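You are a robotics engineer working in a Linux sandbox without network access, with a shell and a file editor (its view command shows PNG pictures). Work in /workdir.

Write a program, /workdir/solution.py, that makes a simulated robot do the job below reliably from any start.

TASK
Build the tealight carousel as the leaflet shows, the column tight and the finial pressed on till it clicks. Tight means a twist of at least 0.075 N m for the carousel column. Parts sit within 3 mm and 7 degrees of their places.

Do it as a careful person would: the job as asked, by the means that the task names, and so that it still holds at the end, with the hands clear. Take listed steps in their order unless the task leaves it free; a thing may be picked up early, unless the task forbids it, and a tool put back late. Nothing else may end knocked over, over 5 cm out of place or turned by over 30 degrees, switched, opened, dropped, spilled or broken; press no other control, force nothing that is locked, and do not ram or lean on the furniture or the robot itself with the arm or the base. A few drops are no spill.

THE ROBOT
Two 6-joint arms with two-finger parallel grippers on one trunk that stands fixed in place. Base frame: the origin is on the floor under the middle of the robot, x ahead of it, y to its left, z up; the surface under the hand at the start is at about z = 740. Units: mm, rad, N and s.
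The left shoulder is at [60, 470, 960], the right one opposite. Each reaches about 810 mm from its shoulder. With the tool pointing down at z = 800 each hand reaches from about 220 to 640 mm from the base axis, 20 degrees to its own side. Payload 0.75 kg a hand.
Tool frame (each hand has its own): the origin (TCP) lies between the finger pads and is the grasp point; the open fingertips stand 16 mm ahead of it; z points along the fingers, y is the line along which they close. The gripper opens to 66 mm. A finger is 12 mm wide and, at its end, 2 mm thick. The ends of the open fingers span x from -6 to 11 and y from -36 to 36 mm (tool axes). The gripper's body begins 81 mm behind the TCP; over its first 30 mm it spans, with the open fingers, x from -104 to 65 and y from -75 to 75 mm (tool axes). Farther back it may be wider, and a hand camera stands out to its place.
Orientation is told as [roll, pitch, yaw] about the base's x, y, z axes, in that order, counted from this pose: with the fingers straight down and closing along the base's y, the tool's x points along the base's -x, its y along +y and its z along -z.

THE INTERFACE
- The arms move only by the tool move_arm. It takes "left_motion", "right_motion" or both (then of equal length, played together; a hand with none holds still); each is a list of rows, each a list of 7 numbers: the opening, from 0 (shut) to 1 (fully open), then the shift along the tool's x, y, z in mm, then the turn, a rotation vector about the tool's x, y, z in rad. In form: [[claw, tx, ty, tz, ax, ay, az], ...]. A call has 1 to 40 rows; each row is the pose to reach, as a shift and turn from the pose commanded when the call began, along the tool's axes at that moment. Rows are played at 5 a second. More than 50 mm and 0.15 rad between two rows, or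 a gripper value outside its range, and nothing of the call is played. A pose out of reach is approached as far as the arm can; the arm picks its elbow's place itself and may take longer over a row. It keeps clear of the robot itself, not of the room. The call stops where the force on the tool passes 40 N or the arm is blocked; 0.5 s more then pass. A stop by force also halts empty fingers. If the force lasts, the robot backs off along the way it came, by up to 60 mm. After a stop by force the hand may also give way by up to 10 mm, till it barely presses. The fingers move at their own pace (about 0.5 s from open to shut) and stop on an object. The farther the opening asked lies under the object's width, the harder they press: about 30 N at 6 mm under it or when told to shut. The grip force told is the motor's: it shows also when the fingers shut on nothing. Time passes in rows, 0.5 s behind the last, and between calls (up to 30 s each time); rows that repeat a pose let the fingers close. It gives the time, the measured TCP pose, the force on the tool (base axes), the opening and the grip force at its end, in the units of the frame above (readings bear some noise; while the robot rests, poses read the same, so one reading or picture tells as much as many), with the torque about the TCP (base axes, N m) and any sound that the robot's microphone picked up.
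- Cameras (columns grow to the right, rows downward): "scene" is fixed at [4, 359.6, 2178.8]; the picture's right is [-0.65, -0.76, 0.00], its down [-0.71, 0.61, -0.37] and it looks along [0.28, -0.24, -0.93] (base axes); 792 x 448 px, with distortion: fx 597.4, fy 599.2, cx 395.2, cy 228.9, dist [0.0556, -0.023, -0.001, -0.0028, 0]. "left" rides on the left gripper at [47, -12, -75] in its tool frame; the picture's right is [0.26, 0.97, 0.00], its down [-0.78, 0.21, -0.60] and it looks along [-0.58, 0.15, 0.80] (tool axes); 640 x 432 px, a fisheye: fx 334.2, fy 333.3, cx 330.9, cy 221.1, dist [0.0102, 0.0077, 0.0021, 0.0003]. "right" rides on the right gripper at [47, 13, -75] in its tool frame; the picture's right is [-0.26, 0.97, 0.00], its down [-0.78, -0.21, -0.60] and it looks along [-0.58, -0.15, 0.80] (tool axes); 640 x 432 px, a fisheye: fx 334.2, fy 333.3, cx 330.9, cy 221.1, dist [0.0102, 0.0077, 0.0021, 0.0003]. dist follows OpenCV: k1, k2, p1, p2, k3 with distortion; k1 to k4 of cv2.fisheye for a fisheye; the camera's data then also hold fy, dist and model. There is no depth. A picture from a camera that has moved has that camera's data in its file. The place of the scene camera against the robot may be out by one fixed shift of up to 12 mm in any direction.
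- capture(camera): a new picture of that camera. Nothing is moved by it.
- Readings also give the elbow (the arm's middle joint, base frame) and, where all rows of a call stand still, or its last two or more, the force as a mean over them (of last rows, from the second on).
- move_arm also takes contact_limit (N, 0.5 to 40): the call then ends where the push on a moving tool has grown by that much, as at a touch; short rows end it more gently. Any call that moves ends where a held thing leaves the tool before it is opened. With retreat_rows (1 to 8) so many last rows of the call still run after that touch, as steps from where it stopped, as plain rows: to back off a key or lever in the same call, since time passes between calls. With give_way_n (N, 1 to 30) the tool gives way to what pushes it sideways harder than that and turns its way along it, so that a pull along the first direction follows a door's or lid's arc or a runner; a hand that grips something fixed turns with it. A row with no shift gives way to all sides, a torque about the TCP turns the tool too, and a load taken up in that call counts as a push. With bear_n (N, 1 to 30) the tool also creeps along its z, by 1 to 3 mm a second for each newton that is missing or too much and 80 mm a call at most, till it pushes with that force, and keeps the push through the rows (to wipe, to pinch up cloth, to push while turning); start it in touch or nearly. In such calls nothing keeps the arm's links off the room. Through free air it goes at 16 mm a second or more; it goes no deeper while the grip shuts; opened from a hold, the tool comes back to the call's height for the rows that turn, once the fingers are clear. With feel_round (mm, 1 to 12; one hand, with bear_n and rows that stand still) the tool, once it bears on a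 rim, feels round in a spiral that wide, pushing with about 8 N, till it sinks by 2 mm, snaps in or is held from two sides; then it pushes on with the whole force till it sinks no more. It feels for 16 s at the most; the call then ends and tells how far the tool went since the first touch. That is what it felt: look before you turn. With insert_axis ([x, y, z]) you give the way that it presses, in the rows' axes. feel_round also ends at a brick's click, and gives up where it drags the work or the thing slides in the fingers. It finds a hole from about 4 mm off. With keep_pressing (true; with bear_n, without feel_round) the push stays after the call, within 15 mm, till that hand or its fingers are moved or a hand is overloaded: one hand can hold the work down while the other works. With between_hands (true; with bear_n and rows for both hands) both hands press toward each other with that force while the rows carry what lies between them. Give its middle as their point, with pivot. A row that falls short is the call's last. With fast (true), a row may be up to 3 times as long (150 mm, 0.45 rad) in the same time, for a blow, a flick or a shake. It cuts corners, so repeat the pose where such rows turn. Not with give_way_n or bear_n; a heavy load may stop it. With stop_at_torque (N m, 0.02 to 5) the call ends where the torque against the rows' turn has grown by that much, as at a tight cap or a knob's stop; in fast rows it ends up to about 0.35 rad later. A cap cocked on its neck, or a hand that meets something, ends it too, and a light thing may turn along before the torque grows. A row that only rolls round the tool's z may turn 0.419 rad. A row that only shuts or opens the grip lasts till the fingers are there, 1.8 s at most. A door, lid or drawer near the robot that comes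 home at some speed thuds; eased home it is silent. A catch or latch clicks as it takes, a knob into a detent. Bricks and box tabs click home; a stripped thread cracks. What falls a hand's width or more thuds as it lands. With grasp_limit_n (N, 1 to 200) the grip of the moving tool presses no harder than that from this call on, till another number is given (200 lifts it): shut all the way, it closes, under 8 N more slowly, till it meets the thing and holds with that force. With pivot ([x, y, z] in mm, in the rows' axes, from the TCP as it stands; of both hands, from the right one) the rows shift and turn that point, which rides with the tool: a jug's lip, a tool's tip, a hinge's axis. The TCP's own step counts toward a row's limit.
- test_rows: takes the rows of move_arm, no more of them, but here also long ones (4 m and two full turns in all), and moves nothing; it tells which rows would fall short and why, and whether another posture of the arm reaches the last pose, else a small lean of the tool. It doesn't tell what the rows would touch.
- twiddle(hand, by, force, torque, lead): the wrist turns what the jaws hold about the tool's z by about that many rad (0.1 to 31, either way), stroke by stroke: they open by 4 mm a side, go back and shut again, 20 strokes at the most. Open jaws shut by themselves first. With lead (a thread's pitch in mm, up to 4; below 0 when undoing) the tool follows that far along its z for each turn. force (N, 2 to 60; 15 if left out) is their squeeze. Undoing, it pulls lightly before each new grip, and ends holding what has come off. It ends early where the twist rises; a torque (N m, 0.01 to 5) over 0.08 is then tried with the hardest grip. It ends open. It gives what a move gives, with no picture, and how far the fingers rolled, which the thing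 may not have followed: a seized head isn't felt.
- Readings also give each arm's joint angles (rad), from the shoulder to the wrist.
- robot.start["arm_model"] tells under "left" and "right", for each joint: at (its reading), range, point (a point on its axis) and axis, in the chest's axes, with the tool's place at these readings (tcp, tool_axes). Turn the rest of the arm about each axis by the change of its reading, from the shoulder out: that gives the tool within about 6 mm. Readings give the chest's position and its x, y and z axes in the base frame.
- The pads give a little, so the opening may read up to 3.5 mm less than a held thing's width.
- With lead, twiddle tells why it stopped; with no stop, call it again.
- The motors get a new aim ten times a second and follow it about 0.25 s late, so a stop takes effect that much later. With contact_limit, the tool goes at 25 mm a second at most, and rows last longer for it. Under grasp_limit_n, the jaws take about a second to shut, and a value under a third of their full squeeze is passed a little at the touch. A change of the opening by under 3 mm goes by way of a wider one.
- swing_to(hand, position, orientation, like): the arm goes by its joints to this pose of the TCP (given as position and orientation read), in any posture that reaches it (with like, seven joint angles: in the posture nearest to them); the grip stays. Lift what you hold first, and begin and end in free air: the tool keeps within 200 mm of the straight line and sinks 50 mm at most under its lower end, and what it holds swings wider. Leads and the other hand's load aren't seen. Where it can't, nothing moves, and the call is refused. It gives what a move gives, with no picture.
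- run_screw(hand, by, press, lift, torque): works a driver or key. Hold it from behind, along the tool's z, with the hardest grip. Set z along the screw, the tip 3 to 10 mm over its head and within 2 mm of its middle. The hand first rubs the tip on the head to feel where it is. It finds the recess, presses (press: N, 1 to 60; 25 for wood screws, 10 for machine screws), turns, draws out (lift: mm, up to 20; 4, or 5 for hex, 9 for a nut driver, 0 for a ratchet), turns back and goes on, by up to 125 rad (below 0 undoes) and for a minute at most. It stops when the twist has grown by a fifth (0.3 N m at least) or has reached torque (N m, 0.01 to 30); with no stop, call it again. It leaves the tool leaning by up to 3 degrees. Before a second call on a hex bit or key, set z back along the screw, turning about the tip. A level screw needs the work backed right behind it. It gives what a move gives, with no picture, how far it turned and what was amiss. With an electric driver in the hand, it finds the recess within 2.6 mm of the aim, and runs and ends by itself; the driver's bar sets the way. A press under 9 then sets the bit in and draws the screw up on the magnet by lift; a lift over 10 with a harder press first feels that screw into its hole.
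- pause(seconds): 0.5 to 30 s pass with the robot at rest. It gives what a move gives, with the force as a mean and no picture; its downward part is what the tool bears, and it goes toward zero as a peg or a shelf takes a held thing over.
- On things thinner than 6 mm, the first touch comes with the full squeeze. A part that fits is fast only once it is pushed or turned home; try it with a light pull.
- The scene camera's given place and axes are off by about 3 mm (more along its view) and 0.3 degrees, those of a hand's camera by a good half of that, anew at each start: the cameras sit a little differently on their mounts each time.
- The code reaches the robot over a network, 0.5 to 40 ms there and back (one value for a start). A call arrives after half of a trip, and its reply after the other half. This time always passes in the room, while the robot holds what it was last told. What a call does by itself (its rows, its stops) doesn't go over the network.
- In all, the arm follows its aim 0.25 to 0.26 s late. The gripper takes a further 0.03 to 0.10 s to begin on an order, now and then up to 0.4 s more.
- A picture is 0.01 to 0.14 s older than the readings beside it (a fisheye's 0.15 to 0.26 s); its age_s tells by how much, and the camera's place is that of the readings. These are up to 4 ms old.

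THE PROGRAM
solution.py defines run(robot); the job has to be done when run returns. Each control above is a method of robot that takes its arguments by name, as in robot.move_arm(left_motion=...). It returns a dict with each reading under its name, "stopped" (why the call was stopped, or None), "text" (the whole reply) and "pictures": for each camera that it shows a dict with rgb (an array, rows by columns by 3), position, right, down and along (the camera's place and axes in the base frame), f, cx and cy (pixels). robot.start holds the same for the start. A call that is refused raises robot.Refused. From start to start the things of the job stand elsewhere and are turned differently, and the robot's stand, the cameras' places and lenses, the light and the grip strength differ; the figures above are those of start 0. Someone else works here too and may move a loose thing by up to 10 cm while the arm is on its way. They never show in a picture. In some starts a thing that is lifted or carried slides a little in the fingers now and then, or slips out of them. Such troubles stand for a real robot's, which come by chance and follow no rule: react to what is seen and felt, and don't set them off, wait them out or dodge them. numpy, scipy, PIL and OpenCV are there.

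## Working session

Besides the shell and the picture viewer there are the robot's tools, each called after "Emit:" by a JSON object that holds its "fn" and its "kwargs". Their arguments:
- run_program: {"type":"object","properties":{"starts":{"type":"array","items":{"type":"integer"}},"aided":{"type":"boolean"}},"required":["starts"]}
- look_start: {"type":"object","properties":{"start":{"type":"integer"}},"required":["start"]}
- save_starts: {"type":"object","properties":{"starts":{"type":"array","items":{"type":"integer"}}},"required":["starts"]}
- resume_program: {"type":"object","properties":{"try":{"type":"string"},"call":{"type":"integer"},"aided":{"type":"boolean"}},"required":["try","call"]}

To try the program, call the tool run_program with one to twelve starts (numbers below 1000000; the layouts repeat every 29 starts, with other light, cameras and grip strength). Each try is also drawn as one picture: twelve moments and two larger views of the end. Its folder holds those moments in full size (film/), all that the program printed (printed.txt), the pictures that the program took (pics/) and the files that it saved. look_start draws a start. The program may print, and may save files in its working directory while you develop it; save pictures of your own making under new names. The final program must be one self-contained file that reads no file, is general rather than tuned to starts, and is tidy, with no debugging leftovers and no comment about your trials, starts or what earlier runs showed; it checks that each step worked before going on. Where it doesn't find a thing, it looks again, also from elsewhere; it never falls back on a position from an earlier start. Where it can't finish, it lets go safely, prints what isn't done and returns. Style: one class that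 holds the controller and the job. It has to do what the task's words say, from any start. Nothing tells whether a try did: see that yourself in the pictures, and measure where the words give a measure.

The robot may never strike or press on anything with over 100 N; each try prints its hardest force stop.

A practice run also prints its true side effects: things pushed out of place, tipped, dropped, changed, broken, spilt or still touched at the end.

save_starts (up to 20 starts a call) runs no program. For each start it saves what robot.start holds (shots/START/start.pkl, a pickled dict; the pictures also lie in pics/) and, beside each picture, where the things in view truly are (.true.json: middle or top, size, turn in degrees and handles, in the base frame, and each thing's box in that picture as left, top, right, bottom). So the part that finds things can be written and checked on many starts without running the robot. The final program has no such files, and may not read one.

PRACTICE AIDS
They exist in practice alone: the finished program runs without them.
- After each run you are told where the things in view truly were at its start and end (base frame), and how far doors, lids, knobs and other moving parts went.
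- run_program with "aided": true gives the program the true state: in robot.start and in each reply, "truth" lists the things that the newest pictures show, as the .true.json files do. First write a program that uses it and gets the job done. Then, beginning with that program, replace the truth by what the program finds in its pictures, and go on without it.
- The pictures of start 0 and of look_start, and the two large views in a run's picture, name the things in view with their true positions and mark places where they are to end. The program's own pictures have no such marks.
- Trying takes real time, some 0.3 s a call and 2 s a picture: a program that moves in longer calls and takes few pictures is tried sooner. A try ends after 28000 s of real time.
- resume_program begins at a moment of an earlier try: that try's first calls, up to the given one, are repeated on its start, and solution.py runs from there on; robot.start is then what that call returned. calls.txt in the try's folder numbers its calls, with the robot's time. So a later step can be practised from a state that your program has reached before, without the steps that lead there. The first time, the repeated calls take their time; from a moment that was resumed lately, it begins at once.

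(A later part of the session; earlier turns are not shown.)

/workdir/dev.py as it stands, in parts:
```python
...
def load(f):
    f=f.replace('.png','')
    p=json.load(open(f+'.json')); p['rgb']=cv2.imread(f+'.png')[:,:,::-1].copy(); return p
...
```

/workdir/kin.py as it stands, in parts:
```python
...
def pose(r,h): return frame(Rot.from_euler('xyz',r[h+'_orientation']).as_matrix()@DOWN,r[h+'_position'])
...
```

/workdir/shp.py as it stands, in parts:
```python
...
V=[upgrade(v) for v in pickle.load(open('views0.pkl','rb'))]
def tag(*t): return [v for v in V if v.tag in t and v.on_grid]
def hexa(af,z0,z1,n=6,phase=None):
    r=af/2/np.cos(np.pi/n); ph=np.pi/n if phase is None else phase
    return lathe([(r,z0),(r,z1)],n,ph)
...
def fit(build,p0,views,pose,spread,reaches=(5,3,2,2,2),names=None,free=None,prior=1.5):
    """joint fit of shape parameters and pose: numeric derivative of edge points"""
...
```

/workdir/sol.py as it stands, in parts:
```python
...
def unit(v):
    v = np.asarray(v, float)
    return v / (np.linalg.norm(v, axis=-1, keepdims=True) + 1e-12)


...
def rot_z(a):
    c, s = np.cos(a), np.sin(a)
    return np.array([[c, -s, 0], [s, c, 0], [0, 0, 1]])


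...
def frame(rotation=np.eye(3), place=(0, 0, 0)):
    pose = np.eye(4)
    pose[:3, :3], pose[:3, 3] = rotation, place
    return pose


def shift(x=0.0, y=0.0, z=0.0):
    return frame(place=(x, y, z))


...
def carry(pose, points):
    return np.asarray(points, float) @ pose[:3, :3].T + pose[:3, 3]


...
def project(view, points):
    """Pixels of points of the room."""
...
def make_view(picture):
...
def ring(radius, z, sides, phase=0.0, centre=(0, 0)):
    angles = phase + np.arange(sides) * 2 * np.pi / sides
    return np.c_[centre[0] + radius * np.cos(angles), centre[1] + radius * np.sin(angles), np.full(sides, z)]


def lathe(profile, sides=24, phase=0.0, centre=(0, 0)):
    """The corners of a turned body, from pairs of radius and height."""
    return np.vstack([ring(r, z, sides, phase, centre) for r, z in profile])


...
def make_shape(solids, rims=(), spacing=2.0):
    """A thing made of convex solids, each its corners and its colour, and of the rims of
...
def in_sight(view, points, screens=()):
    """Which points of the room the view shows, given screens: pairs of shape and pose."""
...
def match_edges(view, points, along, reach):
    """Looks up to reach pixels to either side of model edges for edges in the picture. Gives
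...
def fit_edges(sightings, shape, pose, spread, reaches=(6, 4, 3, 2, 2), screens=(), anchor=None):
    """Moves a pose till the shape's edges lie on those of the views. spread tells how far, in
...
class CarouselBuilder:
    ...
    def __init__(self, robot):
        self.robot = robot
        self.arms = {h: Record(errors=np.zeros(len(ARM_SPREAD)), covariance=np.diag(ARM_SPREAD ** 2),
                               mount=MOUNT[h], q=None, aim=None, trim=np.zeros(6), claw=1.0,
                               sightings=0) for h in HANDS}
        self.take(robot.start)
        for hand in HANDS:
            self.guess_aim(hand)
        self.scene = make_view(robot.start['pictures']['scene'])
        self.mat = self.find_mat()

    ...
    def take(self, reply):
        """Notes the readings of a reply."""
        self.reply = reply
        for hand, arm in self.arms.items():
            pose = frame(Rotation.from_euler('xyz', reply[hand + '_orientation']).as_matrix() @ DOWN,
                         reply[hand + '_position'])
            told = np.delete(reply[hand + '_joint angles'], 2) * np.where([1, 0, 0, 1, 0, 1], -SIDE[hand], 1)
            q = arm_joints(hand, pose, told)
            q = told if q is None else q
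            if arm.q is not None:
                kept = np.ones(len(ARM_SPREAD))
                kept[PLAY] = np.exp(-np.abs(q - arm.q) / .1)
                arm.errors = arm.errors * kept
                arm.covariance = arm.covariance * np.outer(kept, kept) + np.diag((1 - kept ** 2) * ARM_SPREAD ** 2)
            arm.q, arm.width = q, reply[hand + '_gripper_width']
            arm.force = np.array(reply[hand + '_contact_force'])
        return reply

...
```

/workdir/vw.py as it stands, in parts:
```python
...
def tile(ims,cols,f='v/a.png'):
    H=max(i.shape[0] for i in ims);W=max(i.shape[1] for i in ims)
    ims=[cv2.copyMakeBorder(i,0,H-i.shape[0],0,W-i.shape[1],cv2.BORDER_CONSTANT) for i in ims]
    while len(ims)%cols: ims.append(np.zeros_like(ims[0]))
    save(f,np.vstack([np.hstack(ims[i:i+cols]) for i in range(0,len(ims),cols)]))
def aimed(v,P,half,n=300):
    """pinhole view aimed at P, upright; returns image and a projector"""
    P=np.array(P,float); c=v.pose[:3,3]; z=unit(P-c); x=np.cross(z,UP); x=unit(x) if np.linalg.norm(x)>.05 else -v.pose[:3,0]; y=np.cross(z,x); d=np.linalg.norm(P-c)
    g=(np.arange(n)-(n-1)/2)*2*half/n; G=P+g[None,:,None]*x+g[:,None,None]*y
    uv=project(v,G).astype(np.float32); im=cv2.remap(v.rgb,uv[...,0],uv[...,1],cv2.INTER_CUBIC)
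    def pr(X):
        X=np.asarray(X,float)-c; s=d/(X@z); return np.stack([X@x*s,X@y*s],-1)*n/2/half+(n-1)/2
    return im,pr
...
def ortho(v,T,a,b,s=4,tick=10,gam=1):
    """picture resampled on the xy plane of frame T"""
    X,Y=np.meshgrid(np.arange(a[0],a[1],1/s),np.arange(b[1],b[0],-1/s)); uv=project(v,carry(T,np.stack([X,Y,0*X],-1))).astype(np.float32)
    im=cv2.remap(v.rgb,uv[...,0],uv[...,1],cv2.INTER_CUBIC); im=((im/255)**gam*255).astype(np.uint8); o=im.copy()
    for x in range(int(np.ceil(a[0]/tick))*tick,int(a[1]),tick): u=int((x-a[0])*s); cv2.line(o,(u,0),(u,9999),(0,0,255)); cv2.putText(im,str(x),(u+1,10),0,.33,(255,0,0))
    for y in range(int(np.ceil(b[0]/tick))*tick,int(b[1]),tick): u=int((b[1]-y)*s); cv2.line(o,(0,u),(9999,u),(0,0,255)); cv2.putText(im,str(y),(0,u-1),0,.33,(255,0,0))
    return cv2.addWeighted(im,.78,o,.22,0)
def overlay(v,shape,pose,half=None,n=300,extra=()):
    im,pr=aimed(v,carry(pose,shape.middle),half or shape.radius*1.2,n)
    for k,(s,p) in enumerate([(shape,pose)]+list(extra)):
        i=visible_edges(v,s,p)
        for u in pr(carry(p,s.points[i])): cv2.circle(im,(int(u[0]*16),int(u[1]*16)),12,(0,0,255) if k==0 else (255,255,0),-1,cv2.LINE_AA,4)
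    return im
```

View /workdir/v/a.png

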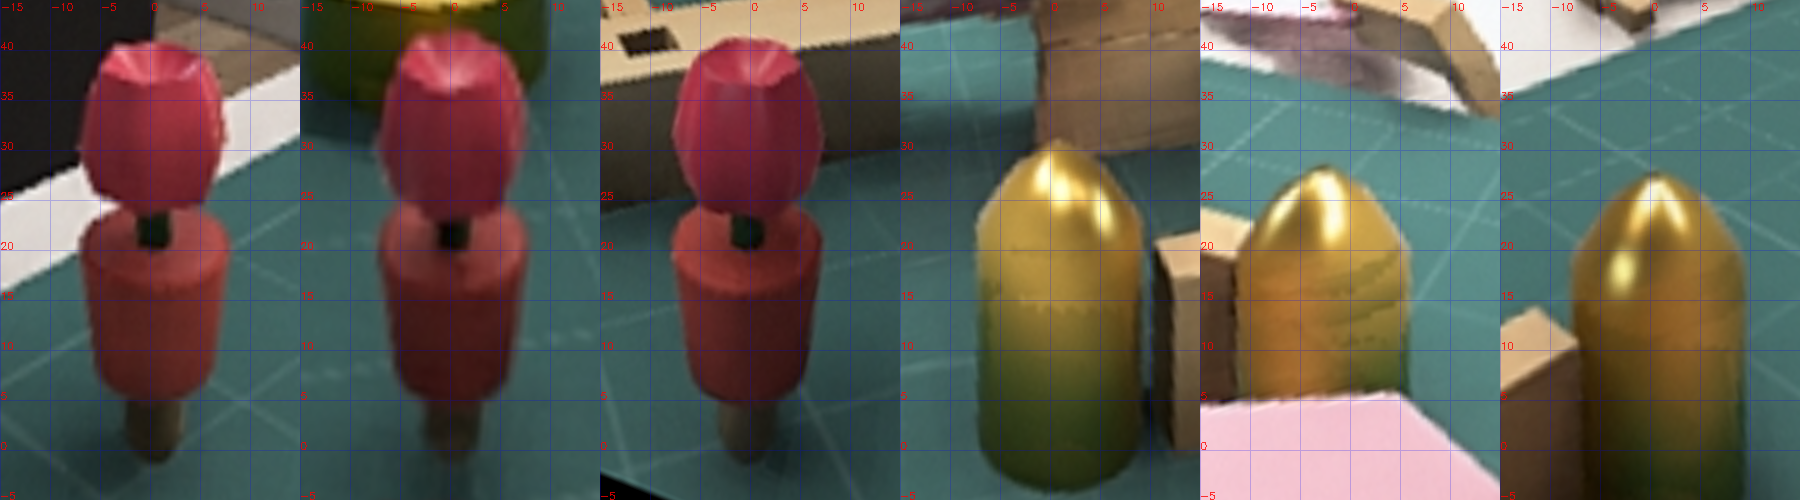

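View /workdir/v/b.png

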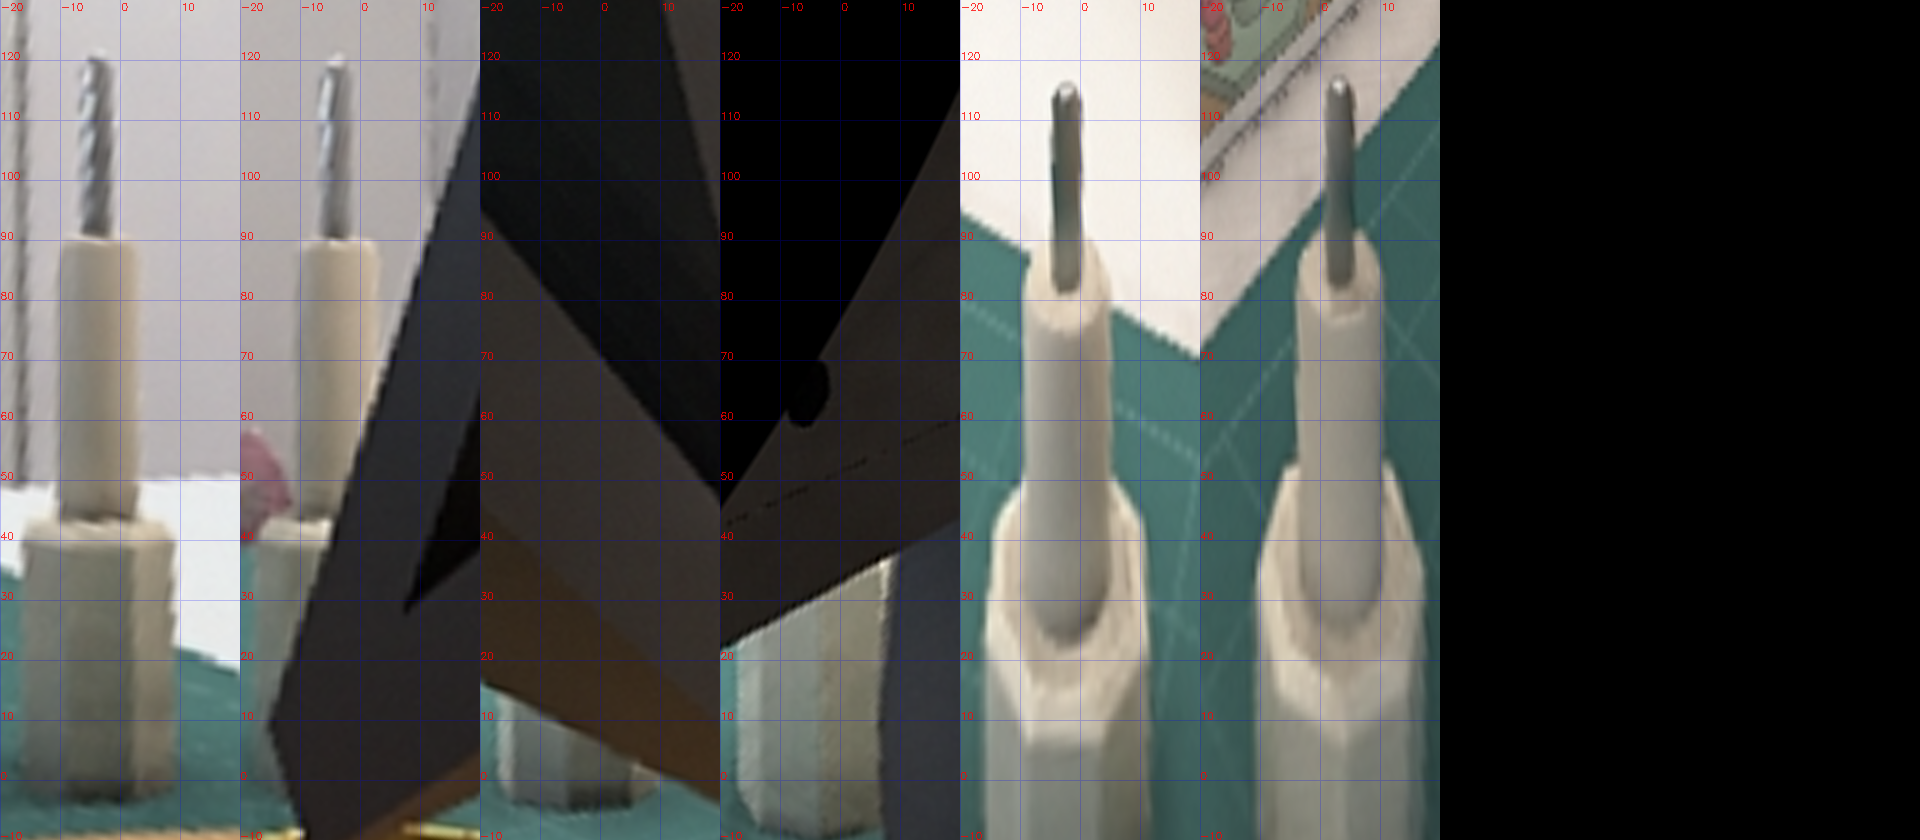

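```bash
cd /workdir && cat > t1.py <<'E'
from shp import *
flat=[3,3,.01,1e-4,1e-4,.1]
def col(p):
    af,h1,d,h2,dp,h3=p
    return make_shape([(hexa(af,0,h1,8),0),(lathe([(d/2,h1),(d/2,h2)]),0),(lathe([(dp/2,h2),(dp/2,h3-1),(dp/2-1,h3)],12),1)],[],1)
P=np.array([576.,147,748]); vs=tag('column')+[V[34],V[35]]
s=col([24,42,14,90,5,120])
best=max((fit_edges(vs,s,frame(rot_z(y),P),flat,(8,6,4,3,2)) for y in np.arange(0,.78,.2)),key=lambda r:r[1])
s,T,p=fit(col,[24,42,14,90,5,120],vs,best[0],flat,names='af h1 d h2 dp h3'.split())
ims=[overlay(v,s,T,half=60) for v in vs][:6]
def fin(p):
    r,h1,r2,h2,h3=p
    return make_shape([(lathe([(r,0),(r,h1),(r2,h2),(.8,h3)]),0)],[],1)
s,T,p=fit(fin,[8.5,20,5.5,26,30],tag('finial'),frame(np.eye(3),[418,316,748]),flat,reaches=(8,6,4,3,2))
ims+=[overlay(v,s,T) for v in tag('finial')]
def tul(p):
    rp,r0,z0,r1,z1,rb0,zb0,rb1,zb1,rb2,zb2=p
    return make_shape([(lathe([(rp-1,0),(rp,1),(rp,z0)],12),0),(lathe([(r0,z0),(r1,z1)]),0),(lathe([(1.7,z1),(1.7,zb0)],8),0),(lathe([(rb0,zb0),(rb1,zb1),(rb2,zb2)]),0)],[],1)
s,T,p=fit(tul,[3,6,8,7.4,20,4.5,26,7.2,31,4.5,39],tag('tulip'),frame(np.eye(3),[312.3,-192,748]),flat)
ims+=[overlay(v,s,T) for v in tag('tulip')]
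def base(p):
    r,h,c,rr,ro,ri,rh,sr,sh=p
    C=[(rr*np.cos(k*np.pi/2+np.pi/4),rr*np.sin(k*np.pi/2+np.pi/4)) for k in range(4)]
    return make_shape([(lathe([(r,0),(r,h-c),(r-c,h)],48),0),(lathe([(sr,h),(sr,sh)],12),0)]+[(lathe([(ro,h),(ro,rh)],32,0,c),0) for c in C],[ring(ri,rh,32,0,c) for c in C],2)
s=base([90,20,2,64,21.5,20,26,4,33])
best=max((fit_edges(tag('base'),s,frame(rot_z(y+np.radians(175)),[509,-19,748]),flat,(8,6,4,3,2)) for y in (0,np.pi/4)),key=lambda r:r[1])
s,T,p=fit(base,[90,20,2,64,21.5,20,26,4,33],tag('base'),best[0],flat,names='r h c rr ro ri rh sr sh'.split(),reaches=(8,6,4,3,2,2))
tile(ims,6)
tile([overlay(v,s,T,half=80,n=600) for v in tag('base')],3,'v/b.png')
E
python3 t1.py
```

```text
pose [572.85 146.51 748.  ] [ 0.   -0.   34.29] agree 0.30 2187
   af=23.20(0.23) h1=41.17(0.25) d=14.73(0.14) h2=90.27(0.17) dp=4.95(0.16) h3=121.02(0.27)
pose [415.4  312.13 748.  ] [-0.  -0.  -3.1] agree 0.82 581
   0=8.40(0.04) 1=20.93(0.19) 2=5.16(0.39) 3=25.74(0.41) 4=28.44(0.17)
pose [ 312.6  -191.81  748.  ] [-0.   -0.    0.99] agree 0.88 989
   0=2.92(0.12) 1=5.89(0.08) 2=9.07(0.16) 3=7.54(0.05) 4=20.75(0.09) 5=6.00(0.19) 6=26.96(0.20) 7=7.52(0.07) 8=31.92(0.29) 9=5.20(0.08) 10=38.88(0.09)
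pose [509.47 -18.86 748.01] [ -0.01   0.   175.  ] agree 0.74 4204
   r=89.94(0.05) h=21.97(0.11) c=2.84(0.17) rr=63.93(0.03) ro=21.83(0.03) ri=21.83(0.03) rh=27.08(0.03) sr=2.94(0.09) sh=32.84(0.11)
```

View /workdir/v/a.png

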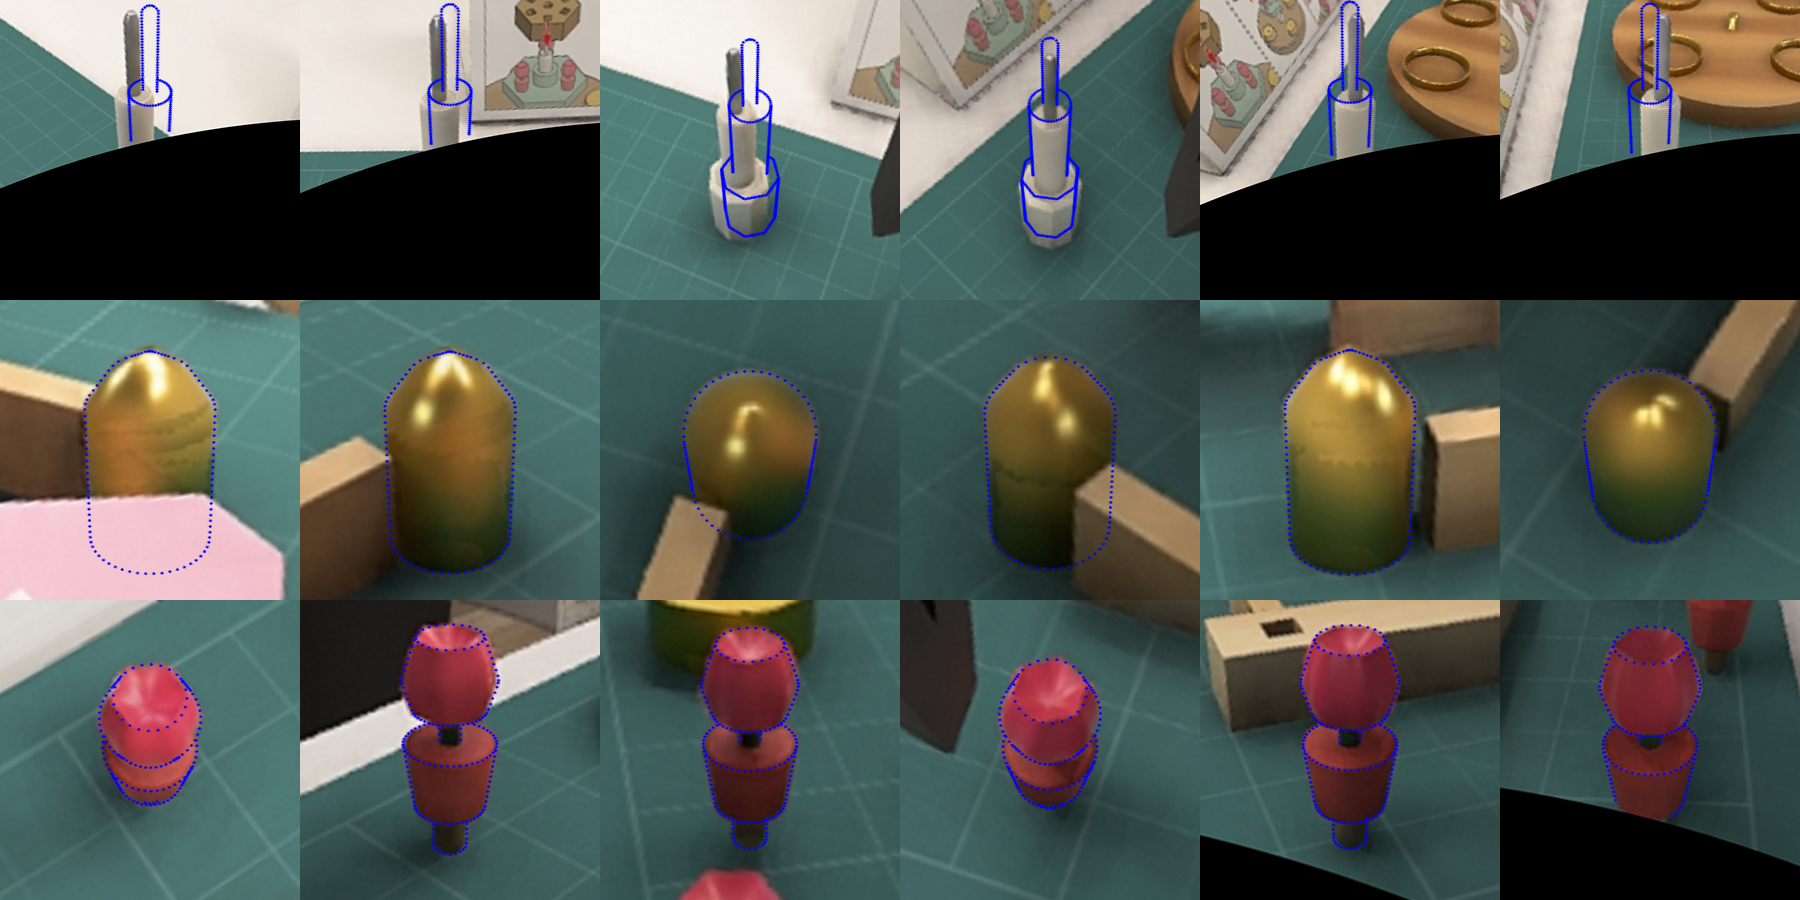

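View /workdir/v/b.png

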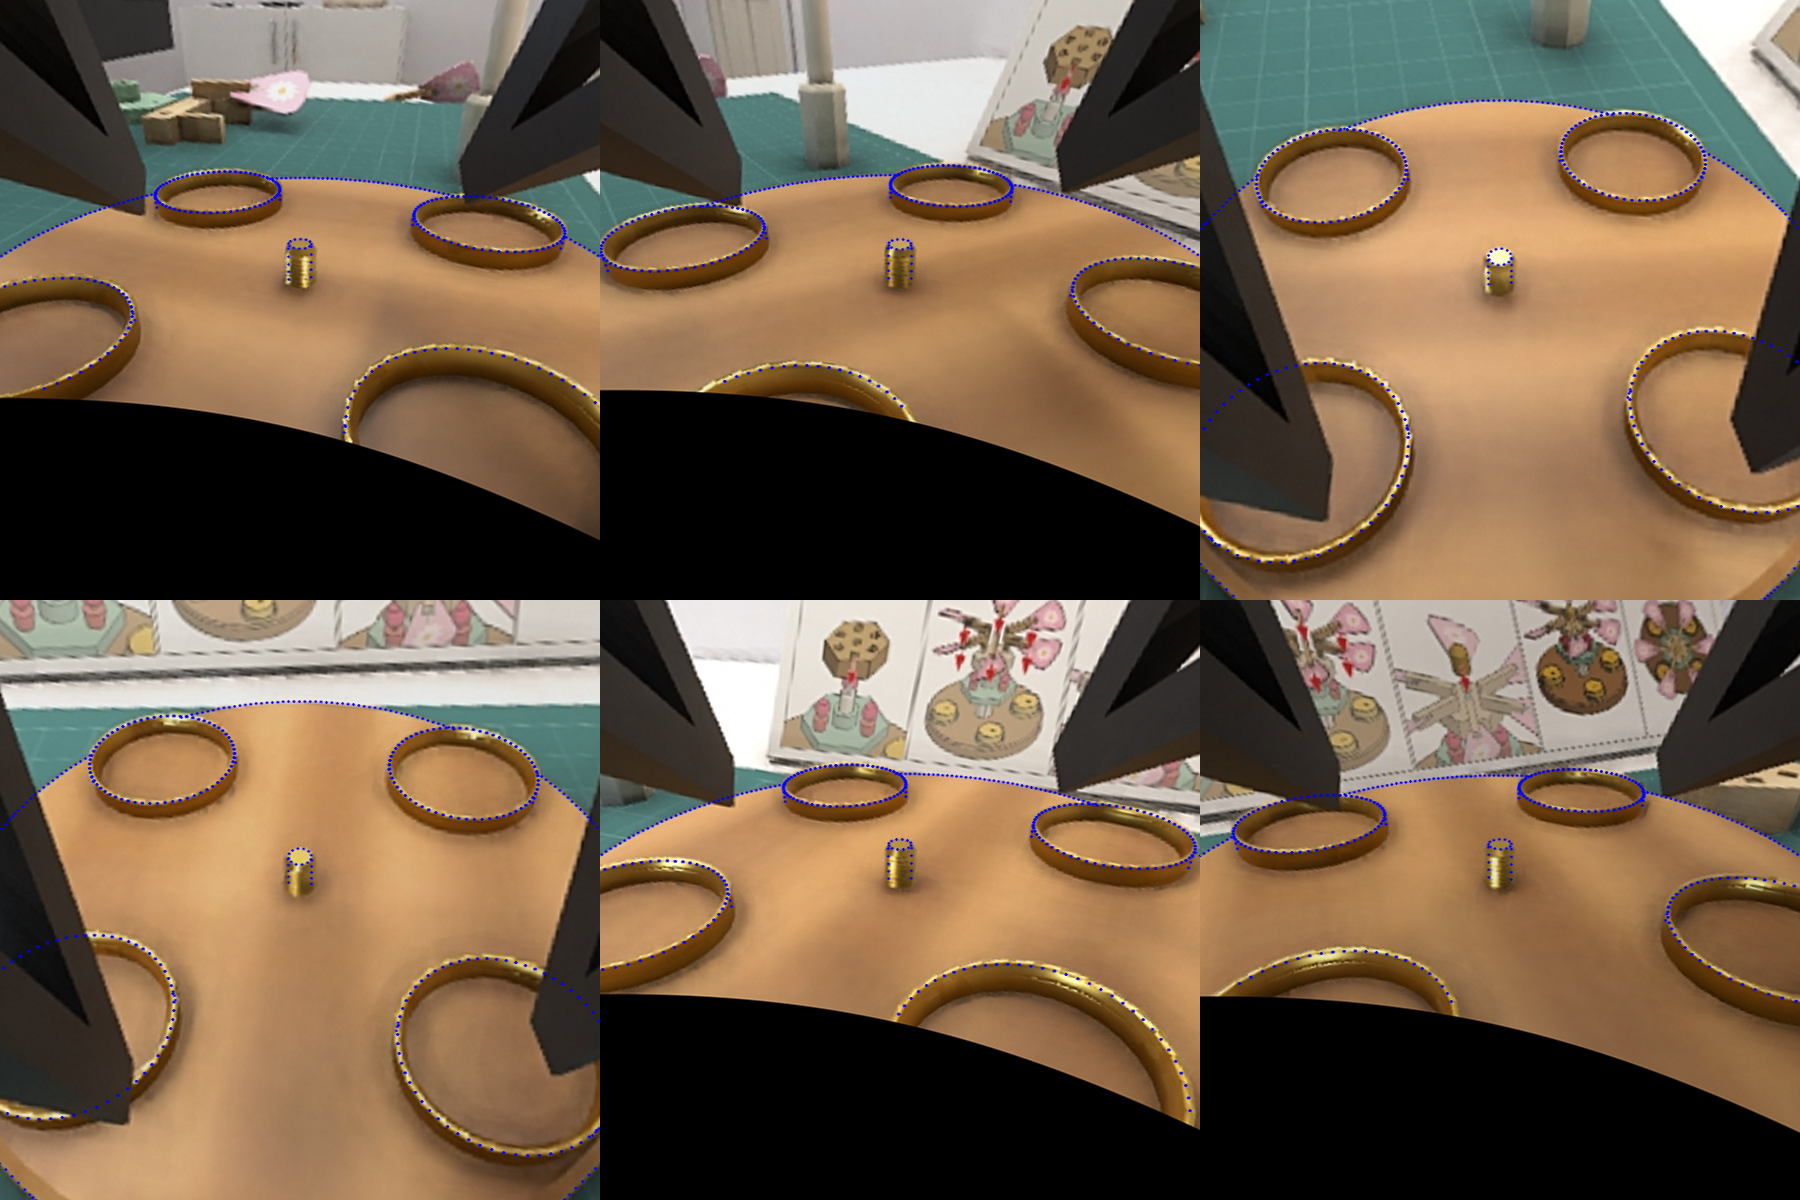

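```bash
cd /workdir && cat > t1.py <<'E'
from shp import *
flat=[3,3,.01,1e-4,1e-4,.1]
def col(p):
    af,h1,d,h2,dp,h3=p
    return make_shape([(hexa(af,0,h1,8),0),(lathe([(d/2,h1),(d/2,h2)]),0),(lathe([(dp/2,h2),(dp/2,h3-1),(dp/2-1,h3)],12),1)],[],1)
vs=tag('column')+[V[34],V[35]]
s=col([24,42,14,90,5,120])
best=max((fit_edges(vs,s,frame(rot_z(y),[x,yy,748]),flat,(8,6,4,3,2)) for y in (0,.4) for x in (566,570,574) for yy in (146,150,154)),key=lambda r:r[1])
s,T,p=fit(col,[24,42,14,90,5,120],vs,best[0],flat,names='af h1 d h2 dp h3'.split())
ims=[overlay(v,s,T,half=65,n=450) for v in vs][2:4]
B=frame(rot_z(np.radians(175)),[509.47,-18.86,748])
def side(v,P,a,b,s=8,tick=5):
    d=v.pose[:3,3]-P; d[2]=0; d=unit(d); x=np.cross(UP,d); return ortho(v,frame(np.c_[x,UP,d],P),a,b,s,tick)
ims.append(side(V[34],B[:3,3],(-10,10),(10,40),15,2))
ims.append(side(V[38],B[:3,3],(-10,10),(10,40),15,2))
for z in (27,):
  for i in (36,37):
    cs=carry(B,[(64*np.cos(k*np.pi/2+np.pi/4),64*np.sin(k*np.pi/2+np.pi/4),z) for k in range(4)]); c=max(cs,key=lambda c:unit(V[i].pose[:3,3]-c)[2]*in_sight(V[i],c[None])[0])
    ims.append(ortho(V[i],frame(np.eye(3),c),(-28,28),(-28,28),8,4))
for i in (34,38):
    cs=carry(B,[(64*np.cos(k*np.pi/2+np.pi/4),64*np.sin(k*np.pi/2+np.pi/4),0) for k in range(4)]); c=sorted(cs,key=lambda c:np.linalg.norm(V[i].pose[:3,3]-c))[1]
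    d=V[i].pose[:3,3]-c; d[2]=0
    ims.append(side(V[i],c+unit(d)*22.5,(-14,14),(10,40),15,2))
tile(ims,4)
E
python3 t1.py
```

```text
pose [569.43 150.18 748.  ] [-0.   -0.   22.65] agree 0.76 2127
   af=24.94(0.10) h1=41.28(0.15) d=13.90(0.08) h2=90.15(0.11) dp=4.84(0.08) h3=119.54(0.17)
```

View /workdir/v/a.png

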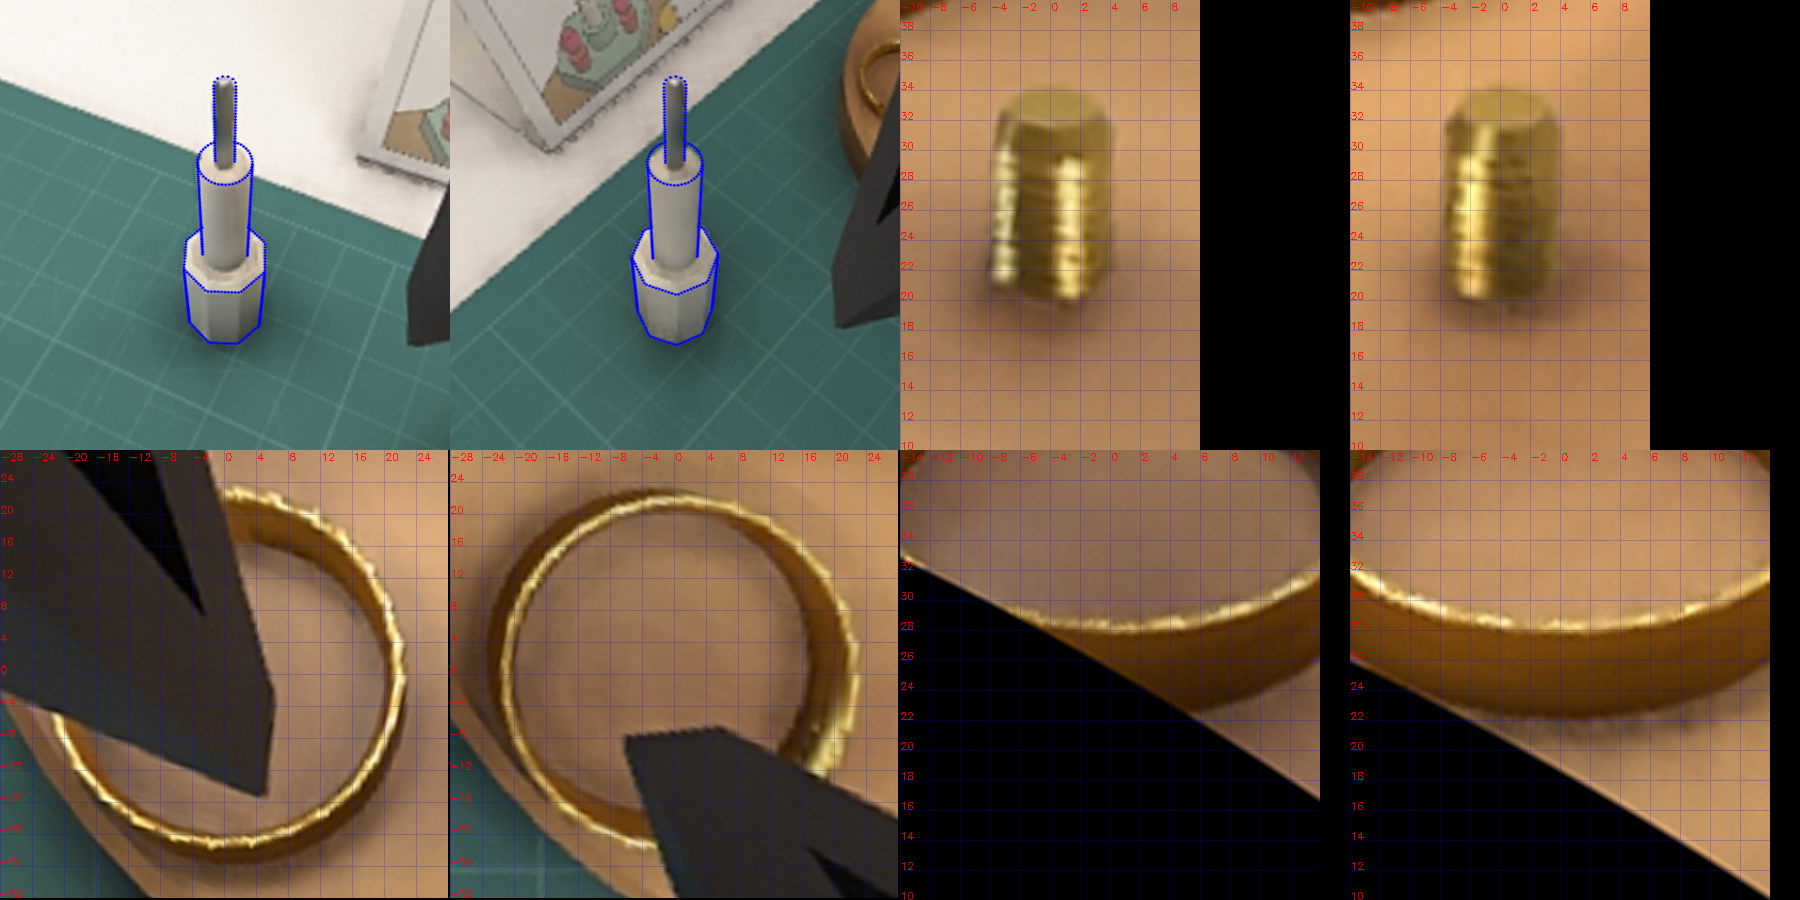

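```bash
cd /workdir
cat > t1.py <<'E'
from shp import *
ims=[]
def g(im): return ((im/255)**.55*255).astype(np.uint8)
for i in (52,53,54,55,56,91): ims.append(g(V[i].rgb)); print(V[i].width)
tile(ims,3)
ims=[]
for v in V:
    if v.tag=='grip': ims.append(g(aimed(v,carry(v.other,[0,0,-25]),62,450)[0]))
tile(ims,4,'v/b.png')
E
python3 t1.py
```

```text
49.8
30.2
10.0
0.0
66.1
66.2
```

View /workdir/v/a.png

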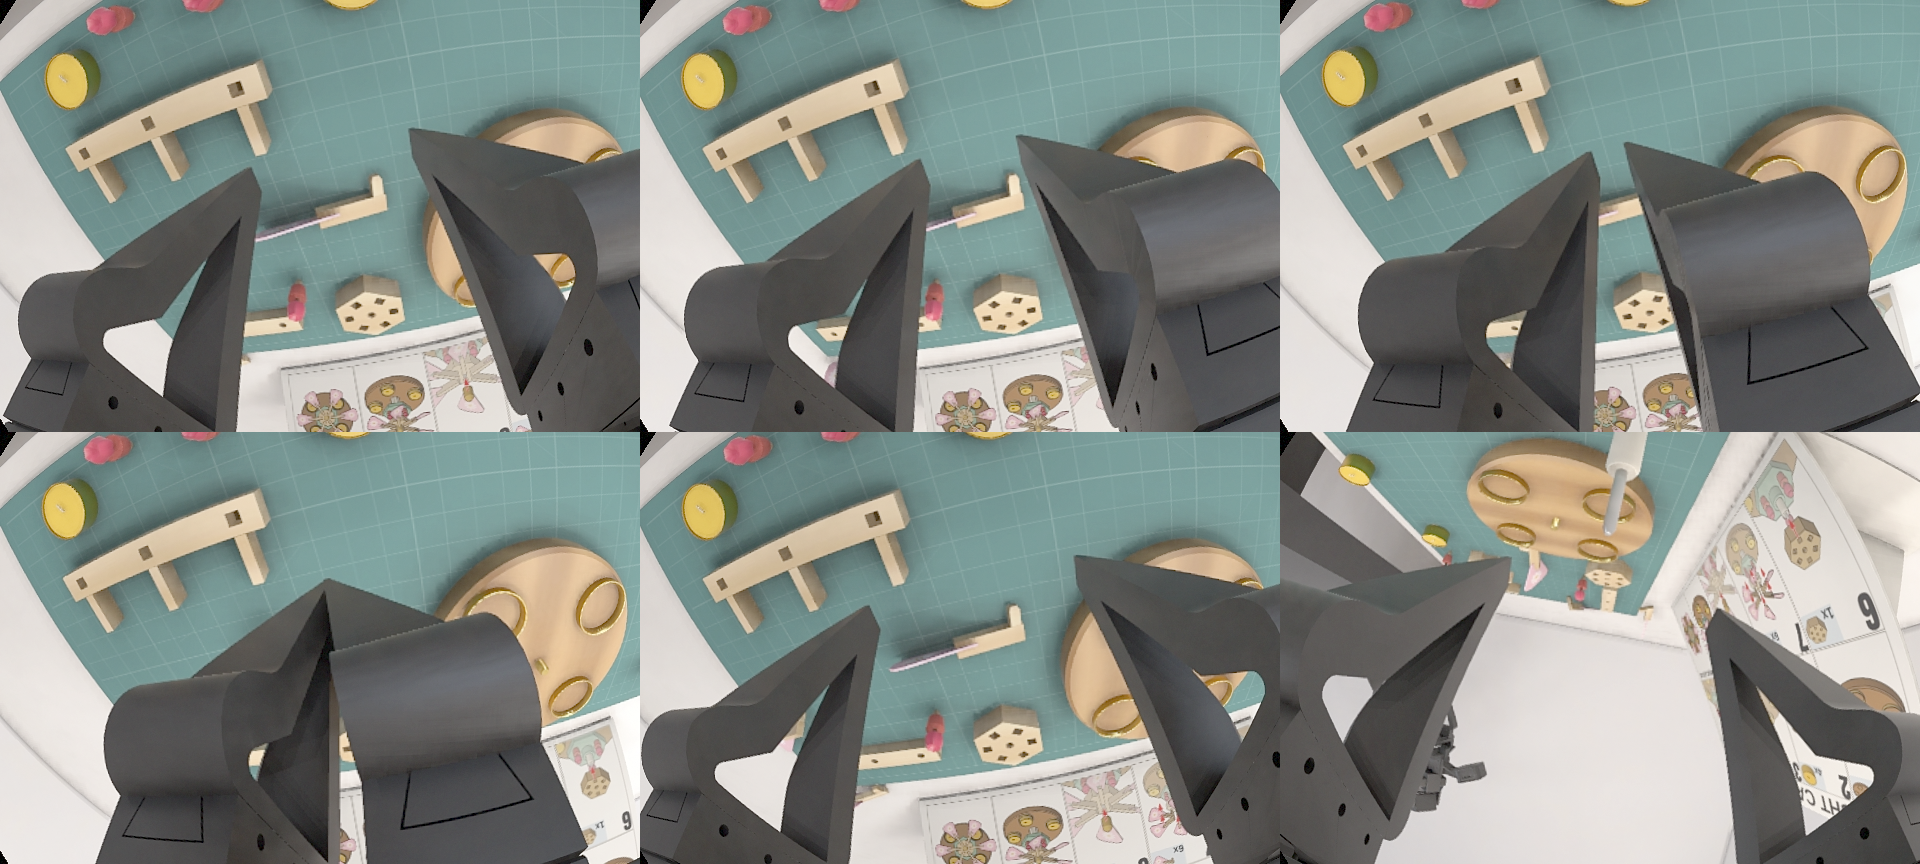

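View /workdir/v/b.png

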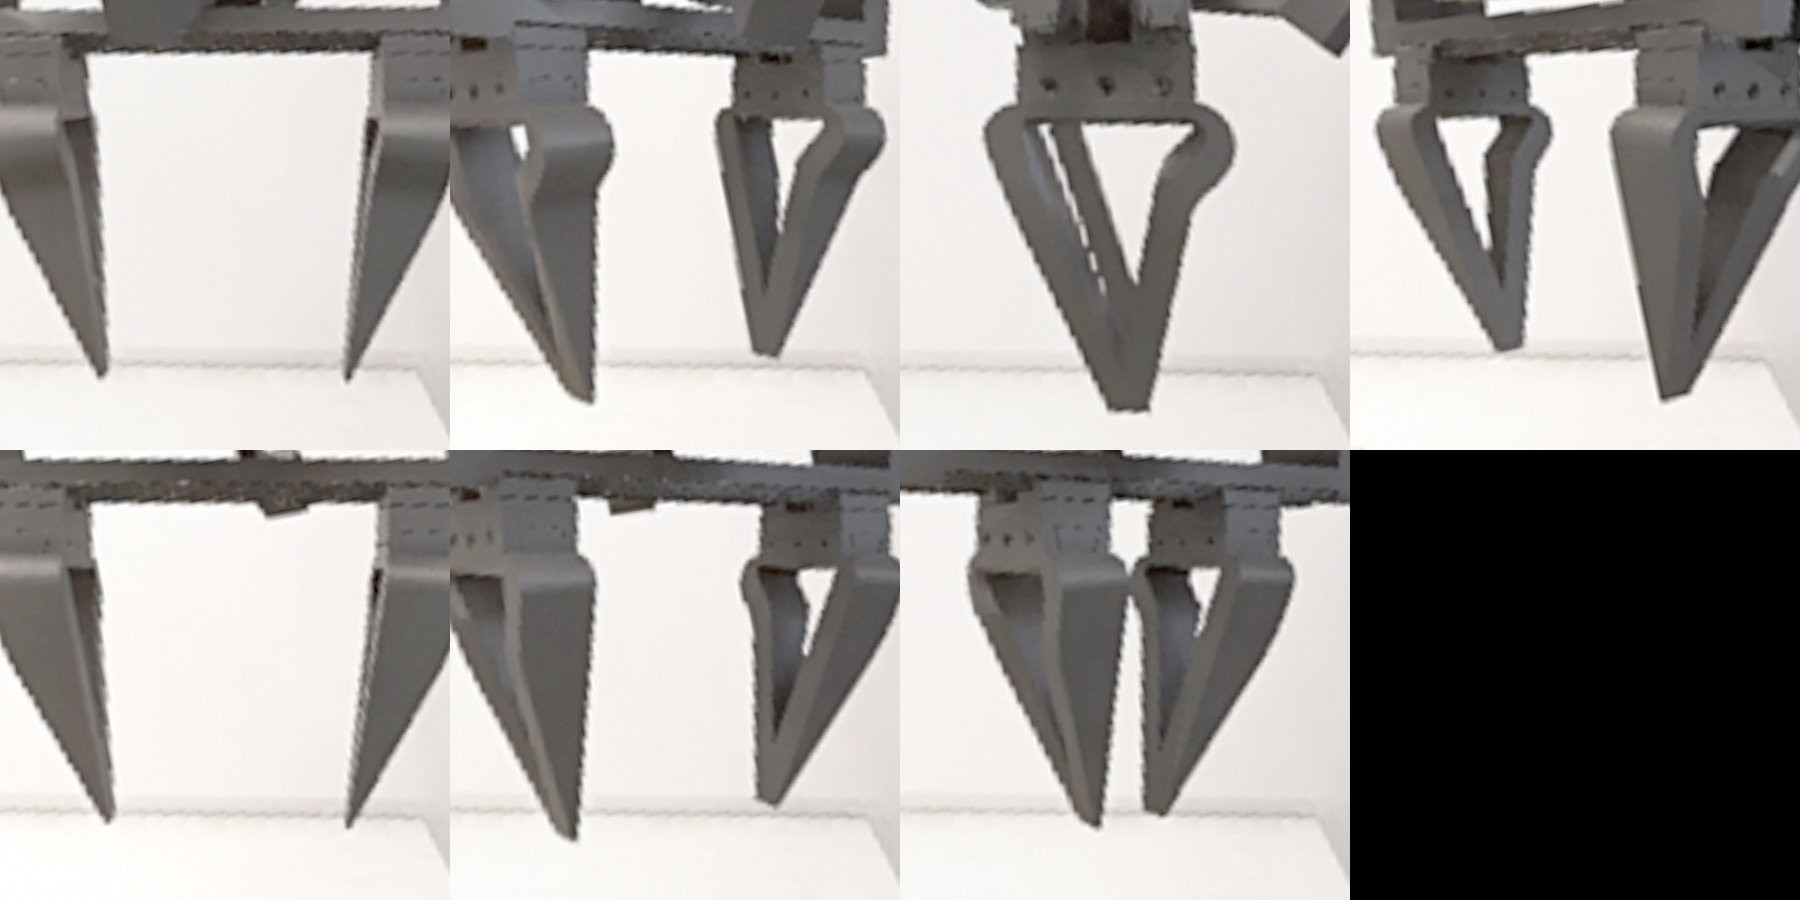

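```bash
cd /workdir && cat > t1.py <<'E'
from shp import *
import copy,glob
def fingers(p,w):
    a0,b0,i0,o0,a1,b1,i1,o1,zt=p
    S=[(np.vstack([box((a0,b0),(s*(w/2+i0),s*(w/2+o0)),(zt,)),box((a1,b1),(s*(w/2+i1),s*(w/2+o1)),(-26,))]),0) for s in (1,-1)]
    return S
def edges(p,w):
    P=[];A=[]
    a0,b0,i0,o0,a1,b1,i1,o1,zt=p
    for s in (1,-1):
        y=lambda t:s*(w/2+t)
        for a,b,n in (((a0,y(i0),zt),(a1,y(i1),-26),24),((b0,y(o0),zt),(b1,y(o1),-26),24),((a0,y(i0),zt),(b0,y(i0),zt),8)):
            a,b=np.array(a),np.array(b); t=(np.arange(n)+.7)/(n+.4); P.append(a+(b-a)*t[:,None]); A.append(np.tile(unit(b-a),(n,1)))
    return np.vstack(P),np.vstack(A)
groups=[]
for h in HANDS:
    groups.append([v for v in V if v.hand==h and v.tag in('claw','park','start') and v.width>20])
for n in range(1,24):
    st=pickle.load(open(f'shots/{n}/start.pkl','rb'))
    for h in HANDS:
        v=make_view(st['pictures'][h]); v.hand=h; v.width=st[h+'_gripper_width']; groups.append([v])
p=np.array([-3,8,0,2,-23,16,2.5,21,16.]); sh=np.zeros((len(groups),3))
for reach in (10,8,6,4,3,2,2,2):
    N=9+3*len(groups); H=np.zeros((N,N)); g=np.zeros(N); res=[]
    for k,G in enumerate(groups):
        for v in G:
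            v.pose=shift(*sh[k])@MOUNT[v.hand]
            P,A=edges(p,v.width); off,cl,sl=match_edges(v,P,A,reach)
            J=np.zeros((len(P),N))
            for j in range(9):
                pp=p.copy(); pp[j]+=1; J[:,j]=((edges(pp,v.width)[0]-P)*sl).sum(1)
            J[:,9+3*k:12+3*k]=-sl
            w=cl/(1+(off/(reach/2))**2)**2; H+=J.T*w@J; g+=J.T*w@off; res.append(off[cl>.5])
    K=np.r_[[1/9]*8,1e4,[1/4]*(N-9)]; x=np.r_[np.zeros(9),sh.ravel()]
    st=np.linalg.solve(H+np.diag(K),g-K*x); p+=st[:9]; sh+=st[9:].reshape(-1,3)
    print(reach,p,np.median(np.abs(np.concatenate(res))))
print(sh[0::2].mean(0),sh[1::2].mean(0),sh.std(0)); print(sh[:8])
ims=[]
for k in (0,1,2,3,4,5):
    v=groups[k][-1]; im=v.rgb.copy(); im=((im/255)**.55*255).astype(np.uint8); im=cv2.resize(im[100:330,150:550],None,fx=1.5,fy=1.5)
    for u in (project(v,edges(p,v.width)[0])-[150,100]+.5)*1.5-.5: cv2.circle(im,(int(u[0]*16),int(u[1]*16)),14,(255,0,0),-1,cv2.LINE_AA,4)
    ims.append(im)
tile(ims,3)
E
python3 t1.py
```

```text
10 [ -1.08   8.     0.22   2.43 -20.88  16.14   2.11  21.07  16.  ] 3.375981017947197
8 [ -0.4    8.1    0.21   2.07 -18.95  16.53   1.92  19.86  16.  ] 1.222111999988556
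6 [ -0.28   8.21   0.09   2.07 -18.3   16.76   2.08  19.55  16.  ] 0.6061004139482975
4 [ -0.31   8.3   -0.01   2.1  -17.88  16.88   2.17  19.49  16.  ] 0.40424545481801033
3 [ -0.4    8.33  -0.06   2.16 -17.43  16.93   2.17  19.49  16.  ] 0.3426496833562851
2 [ -0.48   8.35  -0.08   2.18 -16.87  16.96   2.06  19.5   16.  ] 0.29421982169151306
2 [ -0.58   8.36  -0.09   2.2  -16.3   16.97   1.95  19.5   16.  ] 0.27784527838230133
2 [ -0.68   8.36  -0.09   2.19 -15.61  16.98   1.8   19.48  16.  ] 0.2741894870996475
[-0.07  0.19 -0.3 ] [ 0.06 -0.3   0.01] [1.13 0.86 2.22]
[[ 0.86 -0.17 -1.15]
 [ 0.73 -0.75 -0.81]
 [-0.26 -1.2  -2.95]
 [ 0.49 -0.76  2.92]
 [ 0.97  0.17 -7.75]
 [ 1.18 -1.06  1.22]
 [ 0.74  1.01  0.7 ]
 [-0.95 -0.02  0.4 ]]
```

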